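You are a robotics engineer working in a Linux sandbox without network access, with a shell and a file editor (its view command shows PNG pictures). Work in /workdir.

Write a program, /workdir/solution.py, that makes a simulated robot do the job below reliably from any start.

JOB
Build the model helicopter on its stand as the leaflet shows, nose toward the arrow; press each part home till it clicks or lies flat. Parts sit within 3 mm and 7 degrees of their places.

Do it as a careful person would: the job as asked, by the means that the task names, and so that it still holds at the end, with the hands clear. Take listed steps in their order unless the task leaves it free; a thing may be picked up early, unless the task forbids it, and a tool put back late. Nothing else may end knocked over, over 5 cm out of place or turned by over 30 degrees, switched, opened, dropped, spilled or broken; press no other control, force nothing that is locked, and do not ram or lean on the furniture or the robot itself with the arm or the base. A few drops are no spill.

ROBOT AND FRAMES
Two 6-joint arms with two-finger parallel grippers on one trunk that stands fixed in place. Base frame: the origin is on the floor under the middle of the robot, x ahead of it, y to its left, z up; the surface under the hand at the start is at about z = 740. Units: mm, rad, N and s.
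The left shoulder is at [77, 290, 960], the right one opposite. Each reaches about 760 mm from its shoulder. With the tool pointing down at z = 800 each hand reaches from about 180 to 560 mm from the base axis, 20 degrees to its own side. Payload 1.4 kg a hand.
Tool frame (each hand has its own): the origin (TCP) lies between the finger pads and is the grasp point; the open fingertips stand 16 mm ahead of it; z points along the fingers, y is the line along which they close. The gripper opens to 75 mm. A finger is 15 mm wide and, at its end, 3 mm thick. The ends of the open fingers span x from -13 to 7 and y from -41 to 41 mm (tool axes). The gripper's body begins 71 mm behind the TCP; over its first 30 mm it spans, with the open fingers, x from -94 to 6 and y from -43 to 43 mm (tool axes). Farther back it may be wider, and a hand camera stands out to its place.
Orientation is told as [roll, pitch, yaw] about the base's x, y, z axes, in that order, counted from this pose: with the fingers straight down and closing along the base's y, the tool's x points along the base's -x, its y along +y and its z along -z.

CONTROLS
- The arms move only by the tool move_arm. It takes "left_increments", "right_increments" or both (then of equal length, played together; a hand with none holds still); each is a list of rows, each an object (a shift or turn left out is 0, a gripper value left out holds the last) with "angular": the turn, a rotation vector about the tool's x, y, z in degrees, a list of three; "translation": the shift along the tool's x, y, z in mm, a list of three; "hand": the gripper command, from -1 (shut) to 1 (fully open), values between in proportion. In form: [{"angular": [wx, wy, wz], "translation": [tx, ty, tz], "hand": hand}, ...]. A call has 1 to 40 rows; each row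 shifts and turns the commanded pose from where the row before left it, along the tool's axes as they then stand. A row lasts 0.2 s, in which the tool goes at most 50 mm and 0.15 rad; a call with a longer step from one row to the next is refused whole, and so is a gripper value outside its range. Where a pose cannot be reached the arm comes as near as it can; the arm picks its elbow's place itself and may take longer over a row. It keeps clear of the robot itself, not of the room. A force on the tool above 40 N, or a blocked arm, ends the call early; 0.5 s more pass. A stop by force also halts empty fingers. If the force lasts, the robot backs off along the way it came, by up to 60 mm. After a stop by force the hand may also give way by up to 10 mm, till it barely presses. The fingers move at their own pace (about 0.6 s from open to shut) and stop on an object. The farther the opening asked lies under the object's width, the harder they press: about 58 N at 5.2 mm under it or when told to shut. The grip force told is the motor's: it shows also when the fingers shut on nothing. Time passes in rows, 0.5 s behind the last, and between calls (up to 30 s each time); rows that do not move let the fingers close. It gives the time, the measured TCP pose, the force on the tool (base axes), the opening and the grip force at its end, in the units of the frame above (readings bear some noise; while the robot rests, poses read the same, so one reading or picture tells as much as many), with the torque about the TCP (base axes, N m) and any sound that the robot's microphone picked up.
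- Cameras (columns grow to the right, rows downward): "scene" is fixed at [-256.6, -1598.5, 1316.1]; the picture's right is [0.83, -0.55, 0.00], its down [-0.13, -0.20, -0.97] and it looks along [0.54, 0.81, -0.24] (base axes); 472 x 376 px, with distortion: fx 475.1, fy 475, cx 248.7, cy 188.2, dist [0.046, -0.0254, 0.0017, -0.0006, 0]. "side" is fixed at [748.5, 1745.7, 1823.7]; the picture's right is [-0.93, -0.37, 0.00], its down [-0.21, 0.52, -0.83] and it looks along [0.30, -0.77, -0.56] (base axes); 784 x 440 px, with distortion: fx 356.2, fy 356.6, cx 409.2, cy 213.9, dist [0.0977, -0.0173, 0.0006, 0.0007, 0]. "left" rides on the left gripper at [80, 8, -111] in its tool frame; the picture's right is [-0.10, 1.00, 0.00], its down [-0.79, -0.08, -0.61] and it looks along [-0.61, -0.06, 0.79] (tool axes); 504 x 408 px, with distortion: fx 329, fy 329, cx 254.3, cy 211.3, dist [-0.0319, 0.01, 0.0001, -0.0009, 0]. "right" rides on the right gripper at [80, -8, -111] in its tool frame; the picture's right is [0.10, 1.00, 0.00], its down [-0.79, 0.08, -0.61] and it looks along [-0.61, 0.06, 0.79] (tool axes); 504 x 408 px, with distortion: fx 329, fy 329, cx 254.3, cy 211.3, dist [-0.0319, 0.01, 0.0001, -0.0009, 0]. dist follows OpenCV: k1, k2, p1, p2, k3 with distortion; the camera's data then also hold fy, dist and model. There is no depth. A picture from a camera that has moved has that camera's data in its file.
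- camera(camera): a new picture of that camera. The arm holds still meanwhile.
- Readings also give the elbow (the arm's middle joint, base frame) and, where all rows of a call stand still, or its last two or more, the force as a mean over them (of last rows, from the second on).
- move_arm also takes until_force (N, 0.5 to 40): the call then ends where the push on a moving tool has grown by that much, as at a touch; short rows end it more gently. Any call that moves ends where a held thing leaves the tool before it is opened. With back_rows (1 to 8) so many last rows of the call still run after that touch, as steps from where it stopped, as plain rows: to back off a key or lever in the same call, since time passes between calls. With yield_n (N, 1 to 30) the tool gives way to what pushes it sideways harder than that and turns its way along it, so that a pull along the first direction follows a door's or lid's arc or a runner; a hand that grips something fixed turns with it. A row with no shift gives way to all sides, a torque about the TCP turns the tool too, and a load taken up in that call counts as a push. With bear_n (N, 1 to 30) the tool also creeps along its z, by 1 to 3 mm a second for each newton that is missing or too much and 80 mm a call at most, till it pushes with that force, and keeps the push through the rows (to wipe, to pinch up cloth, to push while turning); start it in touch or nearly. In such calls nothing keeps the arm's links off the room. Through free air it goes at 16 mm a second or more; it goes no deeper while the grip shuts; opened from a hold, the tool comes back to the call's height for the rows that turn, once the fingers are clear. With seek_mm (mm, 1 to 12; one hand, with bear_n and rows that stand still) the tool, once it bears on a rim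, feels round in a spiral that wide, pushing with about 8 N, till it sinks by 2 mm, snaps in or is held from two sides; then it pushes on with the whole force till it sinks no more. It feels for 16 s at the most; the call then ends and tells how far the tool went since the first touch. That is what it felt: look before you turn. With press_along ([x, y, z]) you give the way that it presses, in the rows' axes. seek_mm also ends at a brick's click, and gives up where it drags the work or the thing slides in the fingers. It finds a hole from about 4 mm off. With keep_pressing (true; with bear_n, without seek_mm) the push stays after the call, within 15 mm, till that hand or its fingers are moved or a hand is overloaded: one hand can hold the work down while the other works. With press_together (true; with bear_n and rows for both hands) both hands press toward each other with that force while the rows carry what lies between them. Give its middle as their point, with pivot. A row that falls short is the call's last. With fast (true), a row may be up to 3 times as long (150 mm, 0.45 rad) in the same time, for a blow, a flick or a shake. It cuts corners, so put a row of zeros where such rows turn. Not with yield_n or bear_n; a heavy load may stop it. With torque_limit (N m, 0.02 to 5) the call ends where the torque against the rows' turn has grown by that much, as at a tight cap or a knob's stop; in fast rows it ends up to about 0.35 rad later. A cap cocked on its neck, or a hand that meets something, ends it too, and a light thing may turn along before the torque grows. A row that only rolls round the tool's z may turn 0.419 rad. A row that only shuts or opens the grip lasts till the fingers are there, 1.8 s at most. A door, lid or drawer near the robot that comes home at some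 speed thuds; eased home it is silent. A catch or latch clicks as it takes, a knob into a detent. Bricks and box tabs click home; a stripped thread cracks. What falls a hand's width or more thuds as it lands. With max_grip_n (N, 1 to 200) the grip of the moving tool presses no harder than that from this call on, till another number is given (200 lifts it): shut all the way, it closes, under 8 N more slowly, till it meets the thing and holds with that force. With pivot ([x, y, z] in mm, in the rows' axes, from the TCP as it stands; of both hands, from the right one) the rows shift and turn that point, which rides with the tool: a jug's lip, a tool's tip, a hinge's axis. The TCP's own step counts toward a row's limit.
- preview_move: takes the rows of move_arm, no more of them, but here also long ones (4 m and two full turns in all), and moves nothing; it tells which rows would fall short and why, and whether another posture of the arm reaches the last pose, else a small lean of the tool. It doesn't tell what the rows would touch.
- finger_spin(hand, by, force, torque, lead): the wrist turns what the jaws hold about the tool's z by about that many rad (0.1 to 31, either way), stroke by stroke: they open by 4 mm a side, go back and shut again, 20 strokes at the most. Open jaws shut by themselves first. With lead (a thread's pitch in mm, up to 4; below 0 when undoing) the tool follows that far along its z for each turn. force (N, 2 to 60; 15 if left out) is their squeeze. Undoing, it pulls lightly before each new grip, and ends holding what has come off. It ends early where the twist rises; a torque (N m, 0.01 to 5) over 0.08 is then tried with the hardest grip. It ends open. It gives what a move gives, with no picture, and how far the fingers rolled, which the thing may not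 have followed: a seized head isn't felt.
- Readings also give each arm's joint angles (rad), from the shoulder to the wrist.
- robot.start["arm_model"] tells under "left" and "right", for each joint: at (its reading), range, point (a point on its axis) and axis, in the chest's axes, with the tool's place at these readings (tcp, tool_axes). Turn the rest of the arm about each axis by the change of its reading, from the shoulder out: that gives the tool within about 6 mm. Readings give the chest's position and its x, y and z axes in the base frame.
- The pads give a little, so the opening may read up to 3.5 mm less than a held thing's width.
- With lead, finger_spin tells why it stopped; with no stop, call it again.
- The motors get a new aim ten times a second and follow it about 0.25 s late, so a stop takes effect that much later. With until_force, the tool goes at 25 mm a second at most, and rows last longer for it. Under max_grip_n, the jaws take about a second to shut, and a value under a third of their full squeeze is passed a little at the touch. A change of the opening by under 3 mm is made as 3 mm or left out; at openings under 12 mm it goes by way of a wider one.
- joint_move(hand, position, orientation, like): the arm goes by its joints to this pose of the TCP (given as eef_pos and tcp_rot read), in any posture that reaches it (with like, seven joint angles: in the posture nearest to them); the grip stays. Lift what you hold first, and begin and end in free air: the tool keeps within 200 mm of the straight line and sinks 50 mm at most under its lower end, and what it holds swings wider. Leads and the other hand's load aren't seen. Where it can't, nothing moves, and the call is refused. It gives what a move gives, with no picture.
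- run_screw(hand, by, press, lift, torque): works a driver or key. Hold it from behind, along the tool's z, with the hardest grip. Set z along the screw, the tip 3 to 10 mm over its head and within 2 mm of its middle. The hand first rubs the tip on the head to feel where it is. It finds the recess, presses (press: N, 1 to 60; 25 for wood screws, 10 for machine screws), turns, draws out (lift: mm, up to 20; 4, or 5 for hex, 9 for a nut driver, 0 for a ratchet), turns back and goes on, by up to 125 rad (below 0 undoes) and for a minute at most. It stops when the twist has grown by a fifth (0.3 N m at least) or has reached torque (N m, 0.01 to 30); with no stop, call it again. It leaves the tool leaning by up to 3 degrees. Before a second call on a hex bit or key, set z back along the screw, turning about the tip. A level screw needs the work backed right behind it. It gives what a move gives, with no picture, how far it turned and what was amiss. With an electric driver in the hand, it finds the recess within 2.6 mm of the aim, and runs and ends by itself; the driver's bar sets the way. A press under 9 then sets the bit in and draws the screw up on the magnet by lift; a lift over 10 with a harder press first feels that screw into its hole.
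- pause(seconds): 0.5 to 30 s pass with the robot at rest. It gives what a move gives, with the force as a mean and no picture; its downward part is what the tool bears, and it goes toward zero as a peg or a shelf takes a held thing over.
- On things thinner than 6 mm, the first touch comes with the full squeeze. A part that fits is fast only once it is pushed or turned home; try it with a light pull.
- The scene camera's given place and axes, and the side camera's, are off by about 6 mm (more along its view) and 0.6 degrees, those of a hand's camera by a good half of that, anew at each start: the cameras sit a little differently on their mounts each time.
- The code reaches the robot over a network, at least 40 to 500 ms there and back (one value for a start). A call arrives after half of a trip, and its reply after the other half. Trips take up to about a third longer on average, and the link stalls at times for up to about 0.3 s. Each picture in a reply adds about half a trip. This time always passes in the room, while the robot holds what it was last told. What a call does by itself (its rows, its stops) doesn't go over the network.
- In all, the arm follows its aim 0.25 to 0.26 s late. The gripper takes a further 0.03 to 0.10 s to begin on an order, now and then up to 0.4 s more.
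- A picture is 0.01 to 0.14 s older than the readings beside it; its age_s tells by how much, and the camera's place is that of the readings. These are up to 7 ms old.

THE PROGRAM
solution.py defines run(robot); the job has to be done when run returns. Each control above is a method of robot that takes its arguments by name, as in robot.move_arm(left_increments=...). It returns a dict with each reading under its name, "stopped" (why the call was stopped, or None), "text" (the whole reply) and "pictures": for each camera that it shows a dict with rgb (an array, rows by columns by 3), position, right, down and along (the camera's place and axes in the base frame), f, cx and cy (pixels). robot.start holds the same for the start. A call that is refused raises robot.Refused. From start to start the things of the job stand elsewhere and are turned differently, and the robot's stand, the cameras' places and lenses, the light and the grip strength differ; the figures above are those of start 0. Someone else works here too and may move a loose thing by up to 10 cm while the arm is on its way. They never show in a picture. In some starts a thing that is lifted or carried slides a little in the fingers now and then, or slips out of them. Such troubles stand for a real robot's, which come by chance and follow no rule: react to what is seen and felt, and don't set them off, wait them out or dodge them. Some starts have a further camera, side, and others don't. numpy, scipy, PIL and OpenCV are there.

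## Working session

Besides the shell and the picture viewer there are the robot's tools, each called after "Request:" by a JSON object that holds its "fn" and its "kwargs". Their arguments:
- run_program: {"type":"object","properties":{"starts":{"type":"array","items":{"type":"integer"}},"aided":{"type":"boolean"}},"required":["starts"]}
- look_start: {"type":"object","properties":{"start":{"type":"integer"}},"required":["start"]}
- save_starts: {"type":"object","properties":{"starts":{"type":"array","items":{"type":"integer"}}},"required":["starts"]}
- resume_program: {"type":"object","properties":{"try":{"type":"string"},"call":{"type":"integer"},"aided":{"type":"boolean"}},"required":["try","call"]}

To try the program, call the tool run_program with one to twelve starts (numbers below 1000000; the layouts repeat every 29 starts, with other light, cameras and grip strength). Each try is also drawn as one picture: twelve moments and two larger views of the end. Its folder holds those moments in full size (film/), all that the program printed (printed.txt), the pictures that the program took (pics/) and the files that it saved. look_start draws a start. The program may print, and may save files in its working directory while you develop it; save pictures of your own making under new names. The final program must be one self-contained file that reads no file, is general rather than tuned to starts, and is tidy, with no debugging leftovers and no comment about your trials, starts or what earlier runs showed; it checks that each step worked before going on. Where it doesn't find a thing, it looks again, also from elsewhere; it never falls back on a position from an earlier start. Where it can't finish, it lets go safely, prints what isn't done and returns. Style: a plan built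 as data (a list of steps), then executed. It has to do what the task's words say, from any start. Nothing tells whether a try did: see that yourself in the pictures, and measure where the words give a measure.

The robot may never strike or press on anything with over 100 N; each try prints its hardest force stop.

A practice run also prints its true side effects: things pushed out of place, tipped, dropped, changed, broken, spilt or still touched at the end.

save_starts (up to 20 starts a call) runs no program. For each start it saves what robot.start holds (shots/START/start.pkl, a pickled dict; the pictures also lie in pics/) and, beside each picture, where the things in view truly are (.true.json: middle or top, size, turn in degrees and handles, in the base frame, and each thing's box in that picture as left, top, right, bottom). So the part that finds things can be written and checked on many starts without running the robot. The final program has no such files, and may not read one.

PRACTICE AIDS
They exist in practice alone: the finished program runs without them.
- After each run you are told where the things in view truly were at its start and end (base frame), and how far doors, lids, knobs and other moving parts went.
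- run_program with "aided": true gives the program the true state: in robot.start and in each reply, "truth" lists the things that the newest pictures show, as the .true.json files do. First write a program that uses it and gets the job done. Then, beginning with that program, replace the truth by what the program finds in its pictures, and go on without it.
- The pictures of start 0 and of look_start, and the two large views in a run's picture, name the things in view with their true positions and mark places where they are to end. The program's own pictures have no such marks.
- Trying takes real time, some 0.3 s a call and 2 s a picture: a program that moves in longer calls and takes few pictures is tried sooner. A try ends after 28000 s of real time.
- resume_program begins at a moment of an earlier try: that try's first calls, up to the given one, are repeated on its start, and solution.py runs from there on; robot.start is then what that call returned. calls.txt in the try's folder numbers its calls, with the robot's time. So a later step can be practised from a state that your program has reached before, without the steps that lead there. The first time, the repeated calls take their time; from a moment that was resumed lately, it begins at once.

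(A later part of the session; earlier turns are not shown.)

```bash
cd /workdir; cat src/c_parts.py
```

```text
from b_arm import *
# ---------------------------------------------------------------- the gripper and the kit

FINGER = [[(5.3, 0, 16), (5.3, 2.8, 16), (-5.6, 0, 16), (-5.6, 2.2, 16), (5.4, 7.6, -11.1), (5.4, 1, -11.1),
           (-18, 0, 2.2), (-44.8, 0, -40)],
          [(5.4, 7.6, -11.1), (5.4, 1, -11.1), (5.5, 22.8, -48), (5.5, 4, -48), (-42.8, 0.5, -40)]]
FINGER_BASE = box(-62, 6, 0, 23, -72, -46)
HOUSING = [box(-94, 6, -45, 45, -175, -71),
           np.array([(x, y, z) for x, z in ((62, -123), (96, -97), (111, -116), (77, -143)) for y in (-30, 30)], float),
           box(-80, 77, -25, 25, -150, -123), box(-85, -3, -40, 40, -270, -175)]


def both_fingers(solids, opening):
    return [(np.add(corners, (0, opening / 2, 0)) * (1, side, 1), "dark") for corners in solids for side in (-1, 1)]


@cache
def fingers(opening):
    return Shape(both_fingers(FINGER, opening))


@cache
def gripper(opening):
    return Shape(both_fingers(FINGER + [FINGER_BASE], opening) + [(corners, "dark") for corners in HOUSING], 4.0)


def placed(x, y, turn, rest):
    return pose(rz(turn), (x, y, 0)) @ rest


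class Kind:
    """A kind of thing: its shape (z up as built, nose toward -x), the ways it can lie and the ways to grip it.

    folds: how many turns about z leave it the same. lies: its rotations as it usually rests on the table.
    pinches: (middle, width, frames whose y is the closing line, cost, whether it can be fitted from that grip).
    """

    def __init__(self, name, solids, folds=1, pinches=(), lies=(np.eye(3),)):
        self.name, self.shape, self.folds = name, Shape(solids), folds
        self.turns = np.array([pose(rz(2 * np.pi * i / folds)) for i in range(folds)])
        self.rests = [self.resting(R) for R in lies]
        self.grips = [(pose(A, middle) @ pose(ry(lean) @ FINGERS_DOWN) @ shift(0, 0, -depth), width,
                       cost + 0.12 * (depth - 5), fits)
                      for middle, width, frames, cost, fits in pinches for A in frames for depth in (5, 8.5, 12)
                      for lean in np.arange(-150, 151, 5) * DEG]

    def resting(self, R):
        """The pose on the table with this rotation, and the turn after which it looks the same again."""
        period = 1 if abs(R[2, 2]) < 0.99 else (self.folds < ROUND) / self.folds
        return pose(R, (0, 0, TABLE - (self.shape.vertices @ R[2]).min())), 2 * np.pi * period

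    @cached_property
    def any_rests(self):
        """The usual rests and those in which it may end after a fall."""
        rests = list(self.rests)
        for down in self.shape.undersides():
            if all((self.turns[:, :3, :3] @ down @ -rest[2, :3]).max() < 0.93 for rest, _ in rests):
                rests.append(self.resting(Rotation.align_vectors([-UP], [down])[0].as_matrix()))
        return rests

    def nearest(self, T, other):
        """Of the poses that look the same as T, the one that is turned most like the other."""
        turn = inv(T) @ other
        angle = np.arctan2(turn[1, 0] - turn[0, 1], turn[0, 0] + turn[1, 1])
        pitch = 2 * np.pi / self.folds
        return T @ pose(rz(angle if self.folds == ROUND else pitch * np.round(angle / pitch)))

    def offset(self, T, other):
        """The turn and the shift, in the frame of T, that bring a thing to the other pose."""
        return untwist(inv(T) @ self.nearest(other, T))

    def alike(self, T, other):
        offset = self.offset(T, other)
        return norm(offset[:3]) < 0.3 and norm(offset[3:]) < 9


def headings(*degrees):
    return [rz(a * DEG) for a in degrees]


def stand_solids():
    solids = [(box(-68.2, -46.1, 2.9, 9.3, 10, 12), "gold"),
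              (plate([(-68.2, 15, 11), (-68.2, -2.7, 11), (-85.9, 6.1, 11)], (0, 0, 2)), "gold"),
              (box(-89.7, 89.7, -51.7, 51.7, 2.7, 11.95), "slate"), (box(-70, 70, -32, 32, 0, 2.7), "dark")]
    for y in (-34, 34):
        for s in (-1, 1):
            solids += [(box(-15.7, 15.7, y + 4.15 * s, y + 7.5 * s, 11.95, 19), "dark"),
                       (box(57.1 * s, 61.8 * s, y - 5.7, y + 5.7, 11.95, 17.1), "dark")]
    return solids


def gear_solids():
    solids = [box(-37.9, 37.9, -14.8, 14.8, 19, 27.7)]
    for s in (-1, 1):
        solids += [rod((-55, 34 * s, 3), (55, 34 * s, 3), 2.85), drum(2.8, 27.7, 33.2, 28 * s)]
        for x in (-30, 30):
            solids += [rod((x, 34 * s, 3), (x, 27.4 * s, 17), 2.1), rod((x, 27.4 * s, 17), (x, 14 * s, 22.4), 2.1)]
    return [(corners, "light") for corners in solids]


def frame_solids():
    solids = [(corners, "dark") for corners in (box(-94.8, -41.2, -20, 20, 7.9, 12.6), box(-107, -41.2, -23.3, 23.3, 0, 7.9),
                                                box(-41.2, 107, -16, 16, 0, 7.9), box(-91.6, -44.3, -12.9, 12.9, 7.9, 12.65))]
    for x, outer, inner, top in ((-24, 12.7, 9.7, 16.2), (34, 12.7, 9.7, 16.2), (5, 6.9, 3.2, 35.6)):
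        solids += [(drum(outer, 7.9, top, x), "light"), (drum(inner, 7.9, top + 0.05, x), "dark")]
    for x, half, top in ((65.1, 14.4, 12.5), (93.7, 11.4, 15.5)):
        solids += [(box(x - 11.45, x + 11.45, -half, half, 7.9, top), "light"),
                   (box(x - 8.5, x + 8.5, 3 - half, half - 3, 7.9, top + 0.05), "dark")]
    return solids


def tail_solids():
    fins = [plate([(88.2, 0, 23.6), (x, 0, z), (x + 9.5, 0, z), (108, 0, 23.6)], (0, 1.4, 0)) for x, z in ((107, 49.9), (100.4, 0))]
    wing = plate([(x, y, 27.6) for x, y in ((62.3, 0), (76.2, 20), (83.3, 20), (83.3, -20), (76.2, -20))], (0, 0, 1.4))
    return [(box(-8, 8, -7.5, 7.5, 0, 31.4), "dark"), (rod((8, 0, 23.6), (122.2, 0, 23.6), 2.67), "light")] + [
        (corners, "red") for corners in fins + [wing]]


def canopy_solids():
    ribs = np.array([(-46.5, 3.1, 3.8), (-39, 10.9, 13.5), (-26, 18.5, 23.8), (-9, 23.3, 33.5), (8, 23.3, 40.3),
                     (25, 23.3, 43.2), (46.5, 23.3, 43.2)])

    def skin(stations, start, count, proud):
        c, s = np.cos(np.linspace(start, np.pi - start, count)), np.abs(np.sin(np.linspace(start, np.pi - start, count)))
        return np.vstack([np.c_[np.full(count, x), (np.interp(x, *ribs.T[:2]) + proud) * np.sign(c) * np.abs(c) ** 0.64,
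                                (np.interp(x, *ribs.T[::2]) + proud) * s ** 0.64] for x in stations])

    return [(skin(ribs[:, 0], 0, 15, 0), "red"), (skin((-19.4, -9, 8, 21.6), 0.63, 11, 0.3), "dark")]


def rotor_solids(colour, pitch):
    outline = [(x, side * half + sweep, 10.7 + pitch * side * half)
               for x, half, sweep in ((7.5, 3.5, 0), (35, 10.7, 0), (134, 6.7, 6.3)) for side in (-1, 1)]
    return [(drum(8.8, 0, 13.6), colour), (drum(3, 1, 13.65), "dark")] + [
        (plate(np.array(outline) * (s, s, 1), (0, 0, 1.4)), colour) for s in (-1, 1)]


def flybar_solids():
    return [(drum(7.7, 0, 17.4), "light")] + [
        solid for s in (-1, 1) for solid in ((rod((7 * s, 0, 13), (58.2 * s, 0, 13), 0.9), "light"),
                                             (rod((58.2 * s, 0, 13), (72 * s, 0, 13), 3.3), "dark"))]


def sleeve(colour, radius, height):
    return [(drum(radius, 0, height), colour), (drum(3.2, 1, height + 0.05), "dark")]


ROUND = 24
ACROSS, EITHER_WAY = headings(0), headings(0, 180)
HUB_GRIPS = [(headings(a, -a) if a else ACROSS, (a / 35) ** 2) for a in (0, 12, 24)]
ROTOR_GRIPS = [((0, 0, 9.5), 17.6, frames, cost, True) for frames, cost in HUB_GRIPS] + [
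    ((x, (x - 35) / 15.7, 11), 21.4 - (x - 40) / 12.4, EITHER_WAY, 18, False) for x in (55, 90)]
STAND = Kind("stand", stand_solids())
BLOCK = Kind("shaft block", [(box(-24.8, 24.8, -19.8, 19.8, 0, 29.7), "brown"), (drum(3.6, 1, 29.75), "dark")], 2)
GEAR = Kind("landing gear", gear_solids(), 2, [((x, 0, 24), 29.6, ACROSS, abs(x) / 20, True) for x in (-12, 0, 12)])
FRAME = Kind("frame", frame_solids(), 1, [((-3, 0, 6.5), 32, EITHER_WAY, 0, True),
                                          ((5, 0, 30), 13.8, headings(*range(0, 360, 30)), 1.5, True)])
MOTOR = Kind("motor", [(drum(9.05, 3.1, 25.8), "light"), (drum(9.0, 0, 3.1), "dark"), (drum(4.0, 29.5, 35), "gold")], ROUND,
             [((0, 0, z), 18, ACROSS, abs(z - 16) / 12, True) for z in (15, 18, 21)], (ry(90 * DEG), np.eye(3)))
RECEIVER = Kind("receiver", [(box(-7.75, 7.75, -10.75, 10.75, 0, 17.7), "green"), (box(-4.2, 4.2, -5.2, 5.2, 10, 17.75), "dark")], 2,
                [((x, 0, 14), 21.5, ACROSS, abs(x) / 2, True) for x in (0, -4, 4)] + [
                    ((0, 0, z), 15.5, headings(90), 0, z > 9) for z in (14, 4)])
BATTERY = Kind("battery", [(rounded(box(-23, 23, -12, 12, 0, 18), 2), "blue")], 2,
               [((0, 0, 14), 23, ACROSS, 0, True), ((0, 0, 14), 45, headings(90), 0.7, True)])
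SHAFT = Kind("main shaft", [(drum(23.1, 24.2, 28.6), "light"), (drum(2.7, 0, 107), "light"), (drum(6.7, 28.6, 40), "light")], ROUND,
             [((0, 0, 38), 13.4, ACROSS, 0, True)] + [((0, 0, z), 5.4, ACROSS, z / 80, True) for z in (50, 65, 85)], (ry(105 * DEG),))
TAIL = Kind("tail boom", tail_solids(), 1, [((0, 0, 24), 15, EITHER_WAY, 0, True)] + [
    ((x, 0, 23.6), 5.3, [rx(a * DEG) @ A for a in (-55, -45, -35, 0, 35, 45, 55) for A in EITHER_WAY], 1, False) for x in (28, 44)],
    (np.eye(3), ry(-8.3 * DEG) @ rx(90 * DEG), ry(-8.3 * DEG) @ rx(-90 * DEG)))
CANOPY = Kind("canopy", canopy_solids(), 1, [((x, 0, 17), 46.4, EITHER_WAY, abs(x - 12) / 20, True) for x in (6, 20)])
SWASHPLATE = Kind("swashplate", sleeve("blue", 12.4, 11.8), ROUND, [((0, 0, 9), 24.8, ACROSS, 0, True)])
LOWER_ROTOR = Kind("lower rotor", rotor_solids("dark", 0.12), 2, ROTOR_GRIPS)
SPACER = Kind("spacer", sleeve("gold", 7.4, 17.5), ROUND, [((x, 0, 13), 14.8, ACROSS, abs(x), True) for x in (0, -2.5, 2.5)])
UPPER_ROTOR = Kind("upper rotor", rotor_solids("red", -0.12), 2, ROTOR_GRIPS)
FLYBAR = Kind("flybar", flybar_solids(), 2, [((0, 0, 13), 15.3, frames, cost, True) for frames, cost in HUB_GRIPS] + [
    ((24, 0, 13) + 1.5 * roll[:, 2], 1.8, [roll @ A for A in EITHER_WAY], 3, False) for roll in (rx(64 * DEG), rx(-64 * DEG))])
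IN_BLOCK = shift(0, 0, 5.8)
BLOCK_WITH_SHAFT = Kind("shaft in its block", BLOCK.shape.pieces + [(move(IN_BLOCK, c), colour) for c, colour in SHAFT.shape.pieces], 2)


class Step:
    """A part, the part it goes on, its seat there, how far above the seat the two first meet, and whether it clicks.

    turn: its angle on the host in degrees. covers: a part that it goes over, and may take along if it comes off again.
    """

    def __init__(self, kind, host, seat, entry, clicks, turn=0, covers=None):
        self.kind, self.host, self.entry, self.clicks, self.covers = kind, host, entry, clicks, covers
        self.seat = pose(rz(turn * DEG), seat)


PLAN = [
    Step(GEAR, STAND, (0, 0, 12), entry=7, clicks=True),
    Step(FRAME, GEAR, (-5, 0, 28), entry=6, clicks=True),
    Step(MOTOR, FRAME, (-24, 0, 8), entry=9.5, clicks=True),
    Step(MOTOR, FRAME, (34, 0, 8), entry=9.5, clicks=True),
    Step(RECEIVER, FRAME, (65.1, 0, 8), entry=5, clicks=True),
    Step(BATTERY, FRAME, (-68, 0, 8), entry=5, clicks=False),
    Step(SHAFT, FRAME, (5, 0, 12), entry=24, clicks=True),
    Step(CANOPY, FRAME, (-87.5, 0, 8), entry=18, clicks=True, covers=BATTERY),
    Step(TAIL, FRAME, (93.7, 0, 8), entry=8, clicks=True),
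    Step(SWASHPLATE, SHAFT, (0, 0, 40), entry=67, clicks=False),
    Step(LOWER_ROTOR, SHAFT, (0, 0, 52), entry=55, clicks=False, turn=57),
    Step(SPACER, SHAFT, (0, 0, 66), entry=41, clicks=False),
    Step(UPPER_ROTOR, SHAFT, (0, 0, 84), entry=23, clicks=False, turn=-29),
    Step(FLYBAR, SHAFT, (0, 0, 98), entry=9, clicks=True),
]
ROTORS = (LOWER_ROTOR, UPPER_ROTOR)
SPINNING = ROTORS + (FLYBAR,)


def place_on_stand(step):
    host = next((other for other in PLAN if other.kind is step.host), None)
    return place_on_stand(host) @ step.seat if host else step.seat


@cache
def model_after(steps):
    """The stand with the parts of these steps as one thing: without those that spin, and the most striking first."""
    parts = [(STAND, np.eye(4))] + [(step.kind, place_on_stand(step)) for step in steps if step.kind not in SPINNING]
    parts.sort(key=lambda part: part[0] is not CANOPY)
    return Kind("model", [(move(T, corners), colour) for kind, T in parts for corners, colour in kind.shape.pieces])
```

```bash
cd /workdir; cat src/h_sight.py
```

```text
from g_planner import *
# ---------------------------------------------------------------- seeing the things

GOOD_FIT = 0.4


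@cache
def hand_outline(opening):
    housing = box(-100, 8, -48 - opening / 2, 48 + opening / 2, -80, -44)
    return Shape(both_fingers(FINGER, opening) + [(housing, "dark")], 99)


def on_table(thing, turn, travel):
    """Covariance for a thing that may have turned and slid on the table."""
    return thing.freedom() @ np.diag([turn * DEG, travel, travel]) ** 2 @ thing.freedom().T


def better(narrow, wide, lead):
    """Of two fits, the one from the wider search only if it is clearly better."""
    return wide if wide.quality > narrow.quality + lead else narrow


def fit_turned(picture, kind, T, cov, screens, span):
    """The best fit; for a part that spins, of guesses that are turned by up to so many degrees."""
    if kind not in SPINNING:
        return Fit(picture, kind.shape, T, cov, screens)
    fits = {turn: Fit(picture, kind.shape, T @ pose(rz(turn * DEG)), cov + spread([0, 0, 2.5], 0), screens)
            for turn in range(-span, span + 1, 6)}
    most = max(fit.seen for fit in fits.values()) + 1
    return fits[max(fits, key=lambda turn: fits[turn].quality * (fits[turn].seen / most) ** 0.3 - 0.03 * abs(turn) / span)]


class Held:
    """A step's part in a hand; grip is the tool's pose in the part's frame, doubt the covariance of the part's pose."""

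    def __init__(self, step, pick, grip, doubt, width):
        self.step, self.kind, self.side, self.fits = step, step.kind, pick.side, pick.fits
        self.origin, self.planned = pick.part, pick.grip
        self.grip, self.taken, self.doubt, self.width = grip, grip, doubt, width
        self.tries, self.stand_checked = 0, False


class Sight:
    """Finds and measures the world's things in pictures."""

    def __init__(self, world):
        self.world, self.cal = world, world.cal

    def hand(self, picture):
        return hand_outline(round(picture.opening)), inv(self.cal.mount(picture.side))

    def screens(self, picture, shape, T, ignore):
        """What may stand between the camera and a shape at pose T: the hand, its load and other things."""
        view, middle = inv(self.cal.camera(picture)), move(T, shape.middle)
        found = [(*self.hand(picture), 0.7)]
        others = [(thing.kind.shape, view @ thing.T) for thing in self.world.things if thing not in ignore]
        if picture.held and picture.held not in ignore:
            others.append((picture.held.kind.shape, found[0][1] @ inv(picture.held.grip)))
        for other, place in others:
            there = move(place, other.middle)
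            if norm(unit(there) - unit(middle)) < other.radius / norm(there) + shape.radius / norm(middle) + 0.05:
                found.append((other, place, 0.0))
        return found

    def hidden(self, picture):
        """The pixels that the hand and the known things take up."""
        T, view = inv(self.cal.mount(picture.side)), inv(self.cal.camera(picture))
        load = [(picture.held.kind.shape, T @ inv(picture.held.grip))] if picture.held else []
        mask = picture.covered([(fingers(round(picture.opening)), T)] + load, 3)
        mask |= picture.covered([(thing.kind.shape, view @ thing.T) for thing in self.world.things], 3)
        mask[int(picture.project(move(T, [5, 0, -46]))[1]):] = True
        return mask

    def learn_mount(self, picture):
        """Places the camera on its hand by the outline of the empty fingers."""
        T, cov = self.cal.expect(picture, None)
        housing = Shape(hand_outline(round(picture.opening)).pieces[-1:], 99)
        fit = Fit(picture, fingers(round(picture.opening, 1)), T, cov, [(housing, T, 0)], outline_only=True)
        if fit.quality > 0.5:
            self.cal.add(picture, None, fit)
            self.cal.solve()

    def fit(self, picture, thing, doubt):
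        T, cov = self.cal.expect(picture, thing)
        return Fit(picture, thing.kind.shape, T, cov + doubt, self.screens(picture, thing.kind.shape, T, [thing]))

    def shows(self, picture, thing):
        """Whether enough of a thing's place lies open to the camera to tell if it is there."""
        return self.fit(picture, thing, 0).seen > 18

    def measure(self, picture, thing):
        """Refines a resting thing's place and the calibration; gives the fit if the thing is where it was thought."""
        fit = self.fit(picture, thing, 0 if thing.column else on_table(thing, 3, 2))
        record("measure", picture, thing.kind, fit)  # DEV
        if fit.quality > GOOD_FIT and fit.seen > 12:
            self.cal.add(picture, thing, fit)
            self.cal.solve()
            return fit

    def locate(self, picture, thing):
        """Where this picture shows a resting thing, for the hand that took it; None if it is not near its place."""
        wide = self.fit(picture, thing, spread(1, 2) + on_table(thing, 4, 3))
        fit = self.measure(picture, thing)
        if wide.quality > max(0.5, fit.quality + 0.15 if fit else 0) and wide.seen > 12:
            log("wide", fit and fit.quality, wide.quality)  # DEV
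            record("wide", picture, thing.kind, wide)  # DEV
            fit = wide
        return fit and self.cal.camera(picture) @ fit.T

    def measure_grip(self, picture, step, part, pick):
        """How a part that still rests in its place sits between the shut fingers, or None if it does not."""
        if abs(picture.opening - pick.width + 1) > 3.5 + 25 * abs(pick.skew):
            return None
        mount, resting, shape = self.cal.mount(pick.side), Landmark(pick.part), part.kind.shape
        T, cov = self.cal.expect(picture, resting)
        in_jaws = carry(pick.grip, spread([1.5, 4, 1.5], [2.5, 0.4, 2.5])) + on_table(resting, 20 * abs(pick.skew), 0)
        cov += on_table(resting, 1.5 + 200 * abs(pick.skew), 1.5) + spread(40 * abs(pick.tool[2, 1]) / pick.width, 0.3)
        T, cov = fuse(inv(pick.grip @ mount), in_jaws, T, cov)
        screens = self.screens(picture, shape, T, [part])
        fits = Fit(picture, shape, T, cov, screens), fit_turned(picture, part.kind, T, cov + on_table(resting, 3, 2.5), screens, 18)
        fit = better(*fits, 0.1)
        record("grip", picture, part.kind, fit)  # DEV
        log("grip", untwist(inv(pick.grip) @ inv(mount @ fit.T)) / ([DEG] * 3 + [1] * 3), "q", fit.quality, int(fit.seen), [round(f.quality, 2) for f in fits])  # DEV
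        return Held(step, pick, inv(mount @ fit.T), fit.cov, picture.opening)

    def follow_grip(self, picture, held):
        """Brings a held part's place in the hand up to date; weak signs of a slide count only after a failed try."""
        shape, mount = held.kind.shape, self.cal.mount(held.side)
        T = inv(held.taken @ mount)
        screens = self.screens(picture, shape, T, [held])
        creep = spread([0.3, 0.7, 0.3], [0.3, 0.1, 0.3])
        slip = spread([1.5, 6, 3] if shape.radius > 25 else 2, [3, 0.3, 3])
        firm = Fit(picture, shape, T, held.doubt + carry(held.grip, creep) + spread([0, 0, held.kind in SPINNING], 0), screens)
        slid = fit_turned(picture, held.kind, T, held.doubt + carry(held.grip, slip), screens, 12)
        log("   held q", firm.quality, slid.quality, int(firm.seen), untwist(inv(held.taken) @ inv(mount @ slid.T)) / ([DEG] * 3 + [1] * 3))  # DEV
        record("before", picture, None, held.kind.name, held.taken, held.doubt, held.grip, mount, screens and None)  # DEV
        if slid.quality > 1.4 * firm.quality + 0.03:
            firm, held.taken, held.doubt = slid, inv(mount @ slid.T), slid.cov
            log("slid")  # DEV
        fit = better(firm, slid, 0.04) if held.tries == 1 else firm
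        record("held", picture, held.kind, fit)  # DEV
        held.grip = inv(mount @ fit.T)

    def fit_model(self, picture):
        """The fit of the stand with what is on it; follows the stand if it has slid a little."""
        stand, shape = self.world.stand, model_after(self.world.done()).shape
        T, cov = self.cal.expect(picture, stand)
        screens = self.screens(picture, shape, T, [part for part in self.world.model() if part.kind not in SPINNING])
        fit = Fit(picture, shape, T, cov + on_table(stand, 1.5, 2.5), screens)
        record("model", picture, model_after(self.world.done()), fit)  # DEV
        log("   model", untwist(inv(T) @ fit.T) / ([DEG] * 3 + [1] * 3), "q", fit.quality, int(fit.seen))  # DEV
        slide = stand.freedom().T @ untwist(inv(T) @ fit.T)
        if fit.quality > GOOD_FIT and (abs(slide[0]) > 1.5 * DEG or norm(slide[1:]) > 3):
            log("stand moved")  # DEV
            self.world.set_stand(Thing(STAND, stand.T @ twist(stand.freedom() @ slide)))
            self.cal.add(picture, self.world.stand, fit)
            self.cal.solve()
        return fit

    def fit_part(self, picture, model, part, play, span=6, height=0):
        """The fit of one part of the model, starting from that of the whole."""
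        place = lifted(inv(self.world.stand.T) @ part.T, height)
        T, cov = model.T @ place, carry(inv(place), model.cov) + play
        fit = fit_turned(picture, part.kind, T, cov, self.screens(picture, part.kind.shape, T, [part]), span)
        record("locate", picture, part.kind, fit)  # DEV
        log("   locate", part.kind.name, untwist(inv(T) @ fit.T) / ([DEG] * 3 + [1] * 3), "q", fit.quality, int(fit.seen))  # DEV
        return fit

    def seat(self, picture, model, step):
        """Where this picture shows a step's seat, for the hand that took it."""
        host = next(part for part in self.world.model() if part.kind is step.host)
        return self.cal.camera(picture) @ self.fit_part(picture, model, host, spread([0.4, 0.4, 1], [0.7, 0.7, 0.5])).T @ step.seat

    def misplacement(self, picture, part):
        """How far the picture shows a fitted part off its place, as a twist; None if it does not show it there."""
        model = self.fit_model(picture)
        for heights, span, tilt in (([0], 6, 2), (np.arange(0, part.step.entry + 4, 7), 90, 4)):
            fit = max((self.fit_part(picture, model, part, spread([tilt, tilt, 3], [2, 2, 3]), span, height) for height in heights),
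                      key=lambda fit: fit.quality * (fit.seen > 12))
            offset = part.kind.offset(model.T @ part.place, fit.T)
            log("RESULT", part.kind.name, offset / ([DEG] * 3 + [1] * 3), "q %.2f %.2f" % (model.quality, fit.quality))  # DEV
            if fit.quality > 0.55 and fit.seen > 12 and norm(offset[3:5]) < 5:
                return offset

    def judge(self, kind, T, finders):
        """A guess refined in the pictures that show it best, and how well all pictures bear it out."""
        thing, qualities = Thing(kind, T), []
        views = sorted(((finder.shown(kind.shape, T) / norm(finder.camera[:3, 3] - T[:3, 3]), i)
                        for i, finder in enumerate(finders)), reverse=True)
        finders = [finders[i] for share, i in views if share > 0.55 * views[0][0]]
        for finder, doubt in zip(finders, (on_table(thing, 400 / kind.shape.radius, 3), on_table(thing, 2, 1))):
            fit = self.fit(finder.picture, thing, doubt)
            seen = untwist(inv(thing.T) @ finder.camera @ fit.T)
            thing.T = thing.T @ twist(thing.freedom() @ thing.freedom().T @ seen)
            qualities.append(fit.quality)
        if not finders:
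            return 0.0, thing, []
        colour = np.mean([finder.agreement(kind.shape, thing.T) for finder in finders])
        record("judge", finders[0].picture, kind, thing.T[:3, 3], colour, qualities)  # DEV
        refuted = sum(other.kind is kind and kind.alike(other.T, thing.T) for other in self.world.illusions)
        return colour * np.mean(qualities) * (1 - 0.1 / len(finders)) * 0.7 ** refuted, thing, [finder.picture for finder in finders]

    def find(self, kinds, pictures, near=None, within=np.inf, tumbled=False, least=0.25):
        """Looks for one more thing of one of these kinds, and adds it to the world if it is there."""
        finders = [Finder(picture, self.cal.camera(picture), self.hidden(picture)) for picture in pictures]
        searches = [(kind, kind.rests, 1.0) for kind in kinds]
        searches += [(kind, kind.any_rests[len(kind.rests):], 0.85) for kind in kinds if tumbled]
        judged = []
        for kind, rests, odds in searches:
            guesses = [guess for finder in finders for guess in finder.find(kind.shape, rests, near, within)]
            guesses.sort(key=lambda guess: -guess[0])
            distinct = []
            for score, T in guesses:
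                if score > max(0.3, guesses[0][0] - 0.3) and not any(kind.alike(T, other) for other in distinct):
                    distinct.append(T)
            judged += [(odds * score, *rest) for score, *rest in (self.judge(kind, T, finders) for T in distinct[:7])]
        score, thing, views = max(judged, key=lambda j: j[0], default=(0, None, None))
        log("find", thing and thing.kind.name, " ".join("%.2f" % j[0] for j in judged), thing and thing.T[:3, 3])  # DEV
        if score < least:
            return None
        for picture in views[:2]:
            self.measure(picture, thing)
        if thing.kind is BLOCK_WITH_SHAFT:
            self.world.things.append(Thing(BLOCK, thing.T))
            thing = Thing(SHAFT, thing.T @ IN_BLOCK, sunk=24)
        self.world.things.append(thing)
        return thing

    def find_model(self, pictures):
        """Looks for the stand with all that is on it; tells whether it is there."""
        world, things = self.world, self.world.things
        world.things = [thing for thing in things if thing not in world.model()]
        found = self.find([model_after(world.done())], pictures)
        world.things = things
        if found:
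            world.set_stand(found)
        return bool(found)

    def map_ground(self, pictures, smallest):
        """Marks patches of ground over some size that no picture shows as bare table or as one of the known things."""
        bare = GRID[..., 0] < 230
        cells = np.dstack([GRID, np.full(GRID.shape[:2], TABLE)])
        for picture in pictures:
            view = inv(self.cal.camera(picture))
            known = picture.covered([(thing.kind.shape, view @ thing.T) for thing in self.world.things], 4)
            free = np.maximum(picture.colour_maps()[0] / 255, known) * (known | ~self.hidden(picture))
            seen = move(view, cells)
            uv = picture.project(seen)
            bare |= (sample(cv2.medianBlur(free.astype(np.float32), 5), uv) > 0.4) & picture.inside(uv) & (seen[..., 2] > 0)
        for size, operation in ((5, cv2.MORPH_OPEN), (round(smallest / CELL), cv2.MORPH_CLOSE)):
            bare = cv2.morphologyEx(bare.astype(np.uint8), operation, np.ones((size, size), np.uint8)) > 0
        self.world.room = CELL * (ndimage.distance_transform_edt(bare) - ndimage.distance_transform_edt(~bare))
```

```bash
cd /workdir; cat src/d_vision.py; cat src/e_calibration.py
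```

```text
from c_parts import *
# ---------------------------------------------------------------- pictures

COLOURS = [None, "dark", "light", "slate", "red", "blue", "green", "gold", "brown"]


def sample(image, uv):
    uv = uv.astype(np.float32)
    return cv2.remap(image, uv[..., 0], uv[..., 1], cv2.INTER_LINEAR, borderMode=cv2.BORDER_REPLICATE)


def table_colour(images):
    """The commonest colour in the half of these pictures that the fingers leave free."""
    logs = np.log(np.vstack([image[:len(image) // 2:3, ::3].reshape(-1, 3) for image in images]) + 8.0)
    tint = logs - logs[:, 1:2]
    near = np.ones(len(logs), bool)
    for width in (0.25, 0.12, 0.06):
        near = norm(tint - np.median(tint[near], axis=0)) < width
    return np.median(tint[near], axis=0) + np.median(logs[near, 1])


class Picture:
    """A hand camera's picture, freed of distortion, with the joint angles at which it was taken."""

    def __init__(self, data, side, opening, table, held=None):
        K = np.array([[data["f"], 0, data["cx"]], [0, data.get("fy", data["f"]), data["cy"]], [0, 0, 1]])
        self.f, self.c, self.size = np.diag(K)[:2], K[:2, 2], np.array(data["rgb"].shape[1::-1])
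        maps = cv2.initUndistortRectifyMap(K, np.array(data.get("dist", [0] * 5), float), None, K,
                                           tuple(self.size), cv2.CV_32FC1)
        rgb = cv2.remap(data["rgb"].astype(np.float32), *maps, cv2.INTER_CUBIC, borderMode=cv2.BORDER_REPLICATE)
        self.rgb = cv2.GaussianBlur(np.clip(rgb, 0, 255), (0, 0), 0.6)
        axes = Rotation.from_matrix(np.array([data["right"], data["down"], data["along"]]).T).as_matrix()
        self.q = backward(side, pose(axes, data["position"]) @ inv(CAMERA_MOUNT[side]))[0]
        self.side, self.opening, self.table, self.held, self.maps = side, opening, table, held, None
        self.layers = [self.rgb]

    def shared_with(self, other):
        """This picture with only the edges that the other one has too: those of what rides with the hand."""
        shared = copy(self)
        shared.layers = [self.rgb, other.rgb]
        return shared

    def project(self, points):
        return points[..., :2] / np.maximum(points[..., 2:], 1.0) * self.f + self.c

    def rays(self, uv):
        return np.c_[(np.asarray(uv, float) - self.c) / self.f, np.ones(len(uv))]

    def inside(self, uv, border=3):
        return ((uv > border) & (uv < self.size - 1 - border)).all(-1)

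    def colour_maps(self):
        """For each of COLOURS, how well each pixel fits it, from 0 to 255; the first is the bare table."""
        if self.maps is None:
            logs = np.log(self.rgb + 8) - self.table
            a, b, light = logs[..., 0] - logs[..., 1], logs[..., 2] - logs[..., 1], logs.mean(-1)
            cool, plain = 0.87 * b - 0.5 * a, ramp(np.abs(0.87 * a + 0.5 * b), 0.18, 0.1)
            self.maps = np.uint8(255 * np.array([
                ramp(np.hypot(a, b / 1.4), 0.09, 0.045) * ramp(light, -0.95, -0.6),
                ramp(light, -0.4, -0.65) * plain * ramp(cool, 0.55, 0.42),
                ramp(light, -0.7, -0.35) * plain * ramp(cool, 0.04, 0.12) * ramp(cool, 0.42, 0.34),
                ramp(light, -1.0, -0.7) * plain * ramp(cool, 0.28, 0.35) * ramp(cool, 0.62, 0.52),
                ramp(a, 0.12, 0.3) * ramp(b, -0.15, -0.03),
                ramp(cool, 0.42, 0.55),
                ramp(a, -0.08, -0.2) * ramp(b, 0.1, 0.0),
                ramp(b, -0.1, -0.28) * ramp(a, -0.25, -0.15),
                ramp(a, 0.04, 0.09) * ramp(a, 0.33, 0.25) * ramp(b, 0.04, -0.02) * ramp(b, -0.4, -0.28)], np.float32))
        return self.maps

    def covered(self, shapes, margin):
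        """The pixels behind these (shape, pose in the camera's frame) pairs."""
        mask = np.zeros(self.size[::-1], np.uint8)
        for shape, T in shapes:
            for corners, _ in shape.pieces:
                points = move(T, corners)
                if points[:, 2].min() > 5:
                    cv2.fillConvexPoly(mask, cv2.convexHull(self.project(points).round().astype(np.int32)), 1)
        return cv2.dilate(mask, np.ones((2 * margin + 1,) * 2, np.uint8)) > 0


def visible_edges(picture, shape, T, others=(), outline_only=False):
    """The edge samples of a shape at pose T (camera frame) that the picture should show."""
    k = shape.exposed(inv(T)[:3, 3], outline_only)
    X = move(T, shape.point[k])
    keep = (X[:, 2] > 30) & picture.inside(picture.project(X))
    for other, place, grow in others:
        keep &= other.hit(inv(place)[:3, 3], X @ place[:3, :3], grow)[0] > 0.999
    return k[keep]


def edge_profiles(picture, shape, T, k, reach):
    """Contrast across each edge sample, how a twist of the shape moves the sample, and its weight."""
    X = move(T, shape.point[k])
    uv = picture.project(X)
    along = picture.project(X + shape.tangent[k] @ T[:3, :3].T) - uv
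    t = unit(along)
    n = t[:, ::-1] * [1, -1]
    steps = np.arange(-reach - 1, reach + 1.01, 0.5)
    places = uv[:, None] + steps[:, None] * n[:, None]
    shades = np.array([sum(sample(rgb, places + a * t[:, None]) for a in (-1, 0, 1)) / 3 for rgb in picture.layers])
    slopes = norm(shades[:, :, 2:] - shades[:, :, :-2])
    slope, contrast = slopes.min(0), (slopes / ((shades[:, :, 2:] + shades[:, :, :-2]).mean(3) / 2 + 25)).min(0)
    a = n * picture.f / X[:, 2:]
    g = np.c_[a, -(a * X[:, :2]).sum(1) / X[:, 2]] @ T[:3, :3]
    weight = np.minimum(norm(along) * shape.length[k] / 3, 1)
    return steps[1:-1], slope, contrast, np.c_[np.cross(shape.point[k], g), g], weight


def nearest_edges(steps, slope, contrast, reach):
    """Offset and strength of the likeliest edge in each profile."""
    peak = (slope[:, 1:-1] >= slope[:, 2:]) & (slope[:, 1:-1] > slope[:, :-2])
    strength = peak * contrast[:, 1:-1]
    j = (strength / (strength + 0.15) * np.exp(-(steps[1:-1] / reach) ** 2)).argmax(1)
    i = np.arange(len(j))
    a, b, c = slope[i, j], slope[i, j + 1], slope[i, j + 2]
    offset = steps[j + 1] + np.clip(0.25 * (a - c) / np.minimum(a - 2 * b + c, -1e-6), -0.5, 0.5)
    return offset, strength[i, j] ** 2 / (strength[i, j] ** 2 + 0.08 ** 2)


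def fuse(A, cov_a, B, cov_b):
    """The pose and covariance from two independent estimates."""
    gain = cov_a @ np.linalg.inv(cov_a + cov_b)
    return A @ twist(gain @ untwist(inv(A) @ B)), cov_a - gain @ cov_a


class Fit:
    """The pose (camera frame) at which a shape's edges lie best on a picture's, near a guess with a covariance."""

    def __init__(self, picture, shape, guess, cov, others=(), outline_only=False):
        self.T, self.cov, self.quality, self.seen = guess, cov, 0.0, 0.0
        self.guess = guess  # DEV
        prior = np.linalg.inv(cov)
        for reach in (None, 3.0, 2.0, 1.5, 1.5):
            if reach != 1.5:
                k = visible_edges(picture, shape, self.T, others, outline_only)
            if len(k) < 8:
                return
            if reach is None:
                self.T = guess @ twist(self.search(picture, shape, k[::1 + len(k) // 500], cov))
                continue
            steps, slope, contrast, J, weight = edge_profiles(picture, shape, self.T, k, reach)
            offset, strength = nearest_edges(steps, slope, contrast, reach)
            away, step = untwist(inv(guess) @ self.T), np.zeros(6)
            for _ in range(3):
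                w = weight * strength / (1 + ((offset - J @ step) / (0.35 * reach)) ** 2)
                info, pull = J.T @ (J * w[:, None]), J.T @ (w * offset)
                step = np.linalg.solve(info + prior, pull - prior @ away)
            self.T = self.T @ twist(step)
        self.seen = weight.sum()
        self.quality = (weight * strength * (np.abs(offset - J @ step) < 1)).sum() / self.seen
        self.settle(shape.point[k], info, pull - info @ step, guess)

    def settle(self, points, info, pull, guess):
        """Weighs the fit against the guess; an outline that is slightly too wide makes a thing seem nearer."""
        X, eye = move(self.T, points), inv(self.T)[:3, 3] - points.mean(0)
        size = norm(unit(X) - unit(X.mean(0))).mean() * norm(eye)
        depth = np.r_[0, 0, 0, eye] * (0.003 + 0.0005 * norm(eye) / size)
        self.own_cov = np.linalg.inv(info + np.linalg.inv(spread(20, 50)))
        self.own = self.T @ twist(self.own_cov @ pull)
        self.own_cov = self.own_cov + np.outer(depth, depth) + spread(6 / size, 0.08)
        self.T, self.cov = fuse(guess, self.cov, self.own, self.own_cov)

    def search(self, picture, shape, k, cov):
        """Tries twists drawn from the covariance, ever closer round the best of them."""
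        J = edge_profiles(picture, shape, self.T, k, 0)[3]
        reach = np.clip(np.ceil(3 * np.percentile(np.sqrt(((J @ cov) * J).sum(1)), 90)), 2, 40)
        steps, _, contrast, J, weight = edge_profiles(picture, shape, self.T, k, reach)
        strength = contrast / (contrast + 0.12)
        strength -= ndimage.uniform_filter1d(strength, 17, axis=1)
        root, dice, best = np.linalg.cholesky(cov), np.random.default_rng(0), np.zeros((1, 6))
        for width, keep in ((1.0, 24), (0.4, 12), (0.16, 6), (0.07, 1)):
            blurred = ndimage.gaussian_filter1d(strength, max(0.3 * width * reach, 0.5), axis=1)
            tries = np.vstack([best, np.repeat(best, 900 // len(best), 0) + width * dice.normal(size=(900 // len(best) * len(best), 6))])
            index = np.clip(np.round(2 * (tries @ root.T @ J.T - steps[0])), 0, len(steps) - 1).astype(int)
            score = blurred[np.arange(len(k)), index] @ weight
            best = tries[np.argsort(0.004 * abs(score.max()) * (tries ** 2).sum(1) - score)[:keep]]
        return root @ best[0]


class Finder:
    """Finds things that lie on the table in one picture, by their colours."""

    def __init__(self, picture, camera, hidden):
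        self.picture, self.camera, self.view = picture, camera, inv(camera)
        self.scale = picture.f[0] / (1.15 * (camera[2, 3] - TABLE))
        self.maps = picture.colour_maps() * ~hidden
        self.known = np.pad(~hidden[2:-2, 2:-2], 2)
        wide = np.ones((2 * int(round(2.5 * self.scale)) + 1,) * 2, np.uint8)
        self.rough = np.array([self.maps[0]] + [cv2.dilate(m, wide) for m in self.maps[1:]])

    def scores(self, shape, rest, turn, spots, maps):
        """How well the shape, resting so and turned so, fits the picture at each of these spots."""
        T = placed(*spots.mean(0), turn, rest)
        points, colours = shape.looks(move(inv(T), self.camera[:3, 3]) - shape.middle)
        X = move(self.view @ placed(0, 0, turn, rest), points) + (spots @ self.view[:3, :2].T)[:, None]
        u, v = np.moveaxis(np.clip(self.picture.project(X) + 0.5, 0, self.picture.size - 1).astype(int), -1, 0)
        layer = np.array([COLOURS.index(c) for c in colours])
        match, known, own = maps[layer, v, u] / 255, self.known[v, u], layer > 0
        inner, outer = ((match * known)[:, k].sum(1) / (known[:, k].sum(1) + 1e-6) for k in (own, ~own))
        return inner * np.sqrt(outer) * ramp(known.mean(1), 0.3, 0.75) * (0.8 + 0.2 * known.mean(1))

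    def shown(self, shape, T):
        """The share of a shape at pose T that the picture shows."""
        X = move(self.view @ T, shape.probes)
        u, v = np.clip(self.picture.project(X) + 0.5, 0, self.picture.size - 1).astype(int).T
        share = (self.known[v, u] & (X[:, 2] > 30)).mean()
        return share * ramp(share, 0.3, 0.8)

    def agreement(self, shape, T):
        around = np.array(list(product((0, -1.5, 1.5), repeat=2)))
        return self.scores(shape, shift(-T[0, 3], -T[1, 3], 0) @ T, 0, T[:2, 3] + around, self.maps).max()

    def polish(self, shape, rest, x, y, turn):
        around = np.array([[i, j] for i in (0, -1, 1) for j in (0, -1, 1)])
        for step in (3.0, 2.0, 2.0, 1.0, 1.0):
            turns = turn + np.array([0, -1, 1]) * min(1.5 * step / shape.radius, 0.2)
            centre = np.array([x, y]) + move(placed(0, 0, turn, rest), shape.middle)[:2]
            spots = [centre - move(placed(0, 0, t, rest), shape.middle)[:2] + step * around for t in turns]
            scores = np.array([self.scores(shape, rest, t, s, self.maps) for t, s in zip(turns, spots)])
            i, j = np.unravel_index(scores.argmax(), scores.shape)
            (x, y), turn = spots[i][j], turns[i]
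        return scores.max(), placed(x, y, turn, rest)

    def find(self, shape, rests, near=None, within=np.inf):
        """The likeliest (score, pose) pairs; the search starts from the colour of the shape's first solid."""
        key = self.maps[COLOURS.index(shape.pieces[0][1])] > 100
        size = int(self.scale * (60 + shape.radius))
        key &= cv2.blur(self.maps[0], (size, size)) > 30 * cv2.blur(self.known.astype(np.float32), (size, size))
        v, u = np.nonzero(key)
        cell = max(2, int(4 * self.scale))
        first = np.unique(v // cell * 1000 + u // cell, return_index=True)[1]
        rays = self.picture.rays(np.c_[u[first], v[first]]) @ self.camera[:3, :3].T
        rays, found = rays[rays[:, 2] < -0.3], []
        for rest, period in rests:
            anchor = move(rest, shape.solids[0][1])
            seeds = self.camera[:2, 3] + rays[:, :2] * (anchor[2] - self.camera[2, 3]) / rays[:, 2:]
            seeds = seeds[(seeds[:, 0] > 120) & (seeds[:, 0] < 850)]
            if near is not None:
                seeds = seeds[norm(seeds - near[:2]) < within + shape.radius]
            patch = np.unique(np.round(seeds / 150), axis=0, return_inverse=True)[1].ravel()
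            for group in (seeds[patch == i] for i in range(patch.max(initial=-1) + 1)):
                turns = np.arange(0, max(period, 0.01), min(7 / shape.radius, 0.4))
                spots = [group - (rz(t) @ anchor)[:2] for t in turns]
                scores = np.array([self.scores(shape, rest, t, s, self.rough) for t, s in zip(turns, spots)])
                for _ in range(3):
                    i, j = np.unravel_index(scores.argmax(), scores.shape)
                    if scores[i, j] > 0.4:
                        found.append((scores[i, j], rest, *spots[i][j], turns[i]))
                    scores[np.ix_(np.cos(turns - turns[i]) > 0.5, norm(group - group[j]) < 15)] = 0
        found.sort(key=lambda f: -f[0])
        return sorted((self.polish(shape, *f[1:]) for f in found[:10]), key=lambda f: -f[0])
from d_vision import *
# ---------------------------------------------------------------- where the hands truly are

# The errors of an arm: six joint offsets, six sags under its weight, twists of its foot and of its camera.
USUAL_ERRORS = np.r_[np.zeros(6), 0, 0.5, 0.3, 0.85, -0.55, np.zeros(13)] * DEG
ERROR_DOUBT = np.r_[np.full(6, 1.8 * DEG), np.full(6, 0.25 * DEG), np.full(3, 0.5 * DEG), 1.5, 1.5, 3,
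                    np.full(3, 0.35 * DEG), 2.5, 2.5, 4.5]
PICTURE_DOUBT = spread(0.12, 0.45)


class Landmark:
    """A thing at rest on the table, for as long as it stays where it is."""

    def __init__(self, T):
        self.T, self.column = T, None

    def freedom(self):
        """Its own twists for a turn about the vertical and for shifts along x and y."""
        R = self.T[:3, :3]
        return np.array([np.r_[R[2], 0, 0, 0], np.r_[0, 0, 0, R[0]], np.r_[0, 0, 0, R[1]]]).T


class Calibration:
    """The errors of both arms and their cameras, solved together with the landmarks' places."""

    def __init__(self):
        self.errors = dict.fromkeys(SIDE, USUAL_ERRORS)
        self.columns = {side: 24 * i + np.arange(24) for i, side in enumerate(SIDE)}
        self.cov, self.landmarks, self.sightings = np.diag(np.tile(ERROR_DOUBT, 2) ** 2), [], []

    def mount(self, side):
        return CAMERA_MOUNT[side] @ twist(self.errors[side][18:])

    def foot(self, side):
        return shift(*shoulder(side)) @ twist(self.errors[side][12:18]) @ shift(*-shoulder(side))

    def slack(self, side, q):
        return self.errors[side][:6] + self.errors[side][6:12] * weight_on_joints(q)

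    def tool(self, side, q):
        return self.foot(side) @ forward(side, q + self.slack(side, q))

    def camera(self, picture):
        return self.tool(picture.side, picture.q) @ self.mount(picture.side)

    def reading(self, side, T):
        """The joint readings at which the tool truly has the pose T, and how far they are inside the limits."""
        q, room = backward(side, inv(self.foot(side)) @ T)
        q = q - self.slack(side, q - self.slack(side, q))
        return q, np.minimum(room, np.minimum(q - JOINT_LOW, JOINT_HIGH - q).min(-1))

    def predict(self, side, q, landmark):
        """The pose in the camera's frame of a landmark (None: the fingers), and its derivatives."""
        J, k = np.zeros((6, len(self.cov))), self.columns[side]
        seen = inv(self.mount(side))
        if landmark:
            T, points, axes = chain(side, q + self.slack(side, q))
            local = inv(self.foot(side)) @ landmark.T
            seen, back = seen @ inv(T) @ local, -adjoint(inv(local))
            joints = back @ np.c_[axes, np.cross(points, axes)].T
            J[:, k[:18]] = np.c_[joints, joints * weight_on_joints(q), back @ adjoint(shift(*shoulder(side)))]
            if landmark.column:
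                J[:, landmark.column:landmark.column + 3] = landmark.freedom()
        J[:, k[18:]] = -adjoint(inv(seen))
        return seen, J

    def expect(self, picture, landmark):
        """The pose that this picture should show, with its covariance."""
        seen, J = self.predict(picture.side, picture.q, landmark)
        return seen, J @ self.cov @ J.T + carry(inv(seen), PICTURE_DOUBT) * (1 if landmark else 0.1)

    def add(self, picture, landmark, fit):
        if landmark and not landmark.column:
            landmark.column = len(self.cov)
            self.landmarks.append(landmark)
            self.cov = np.pad(self.cov, (0, 3))
            self.cov[-3:, -3:] = np.diag([0.1, 5, 5]) ** 2
        cov = fit.own_cov + carry(inv(fit.own), PICTURE_DOUBT) * bool(landmark)
        self.sightings.append((picture.side, picture.q, landmark, inv(fit.own), cov))

    def solve(self, rounds=2):
        """Gauss-Newton steps in which sightings that disagree count less."""
        prior = np.r_[np.tile(ERROR_DOUBT, 2) ** -2, np.tile([1, 1e-4, 1e-4], len(self.landmarks))]
        for _ in range(rounds):
            H, g = np.diag(prior), np.zeros(len(prior))
            g[:48] = prior[:48] * np.concatenate([self.errors[side] - USUAL_ERRORS for side in SIDE])
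            for side, q, landmark, back, cov in self.sightings:
                seen, J = self.predict(side, q, landmark)
                miss = untwist(back @ seen)
                discord = miss @ np.linalg.solve(cov + J @ self.cov @ J.T, miss)
                trust = np.linalg.solve(cov, J).T * (discord < 300) / (1 + discord / 15)
                H += trust @ J
                g += trust @ miss
            self.cov = np.linalg.inv(H)
            step = -self.cov @ g
            self.errors = {side: self.errors[side] + step[k] for side, k in self.columns.items()}
            for mark in self.landmarks:
                mark.T = mark.T @ twist(mark.freedom() @ step[mark.column:mark.column + 3])
```

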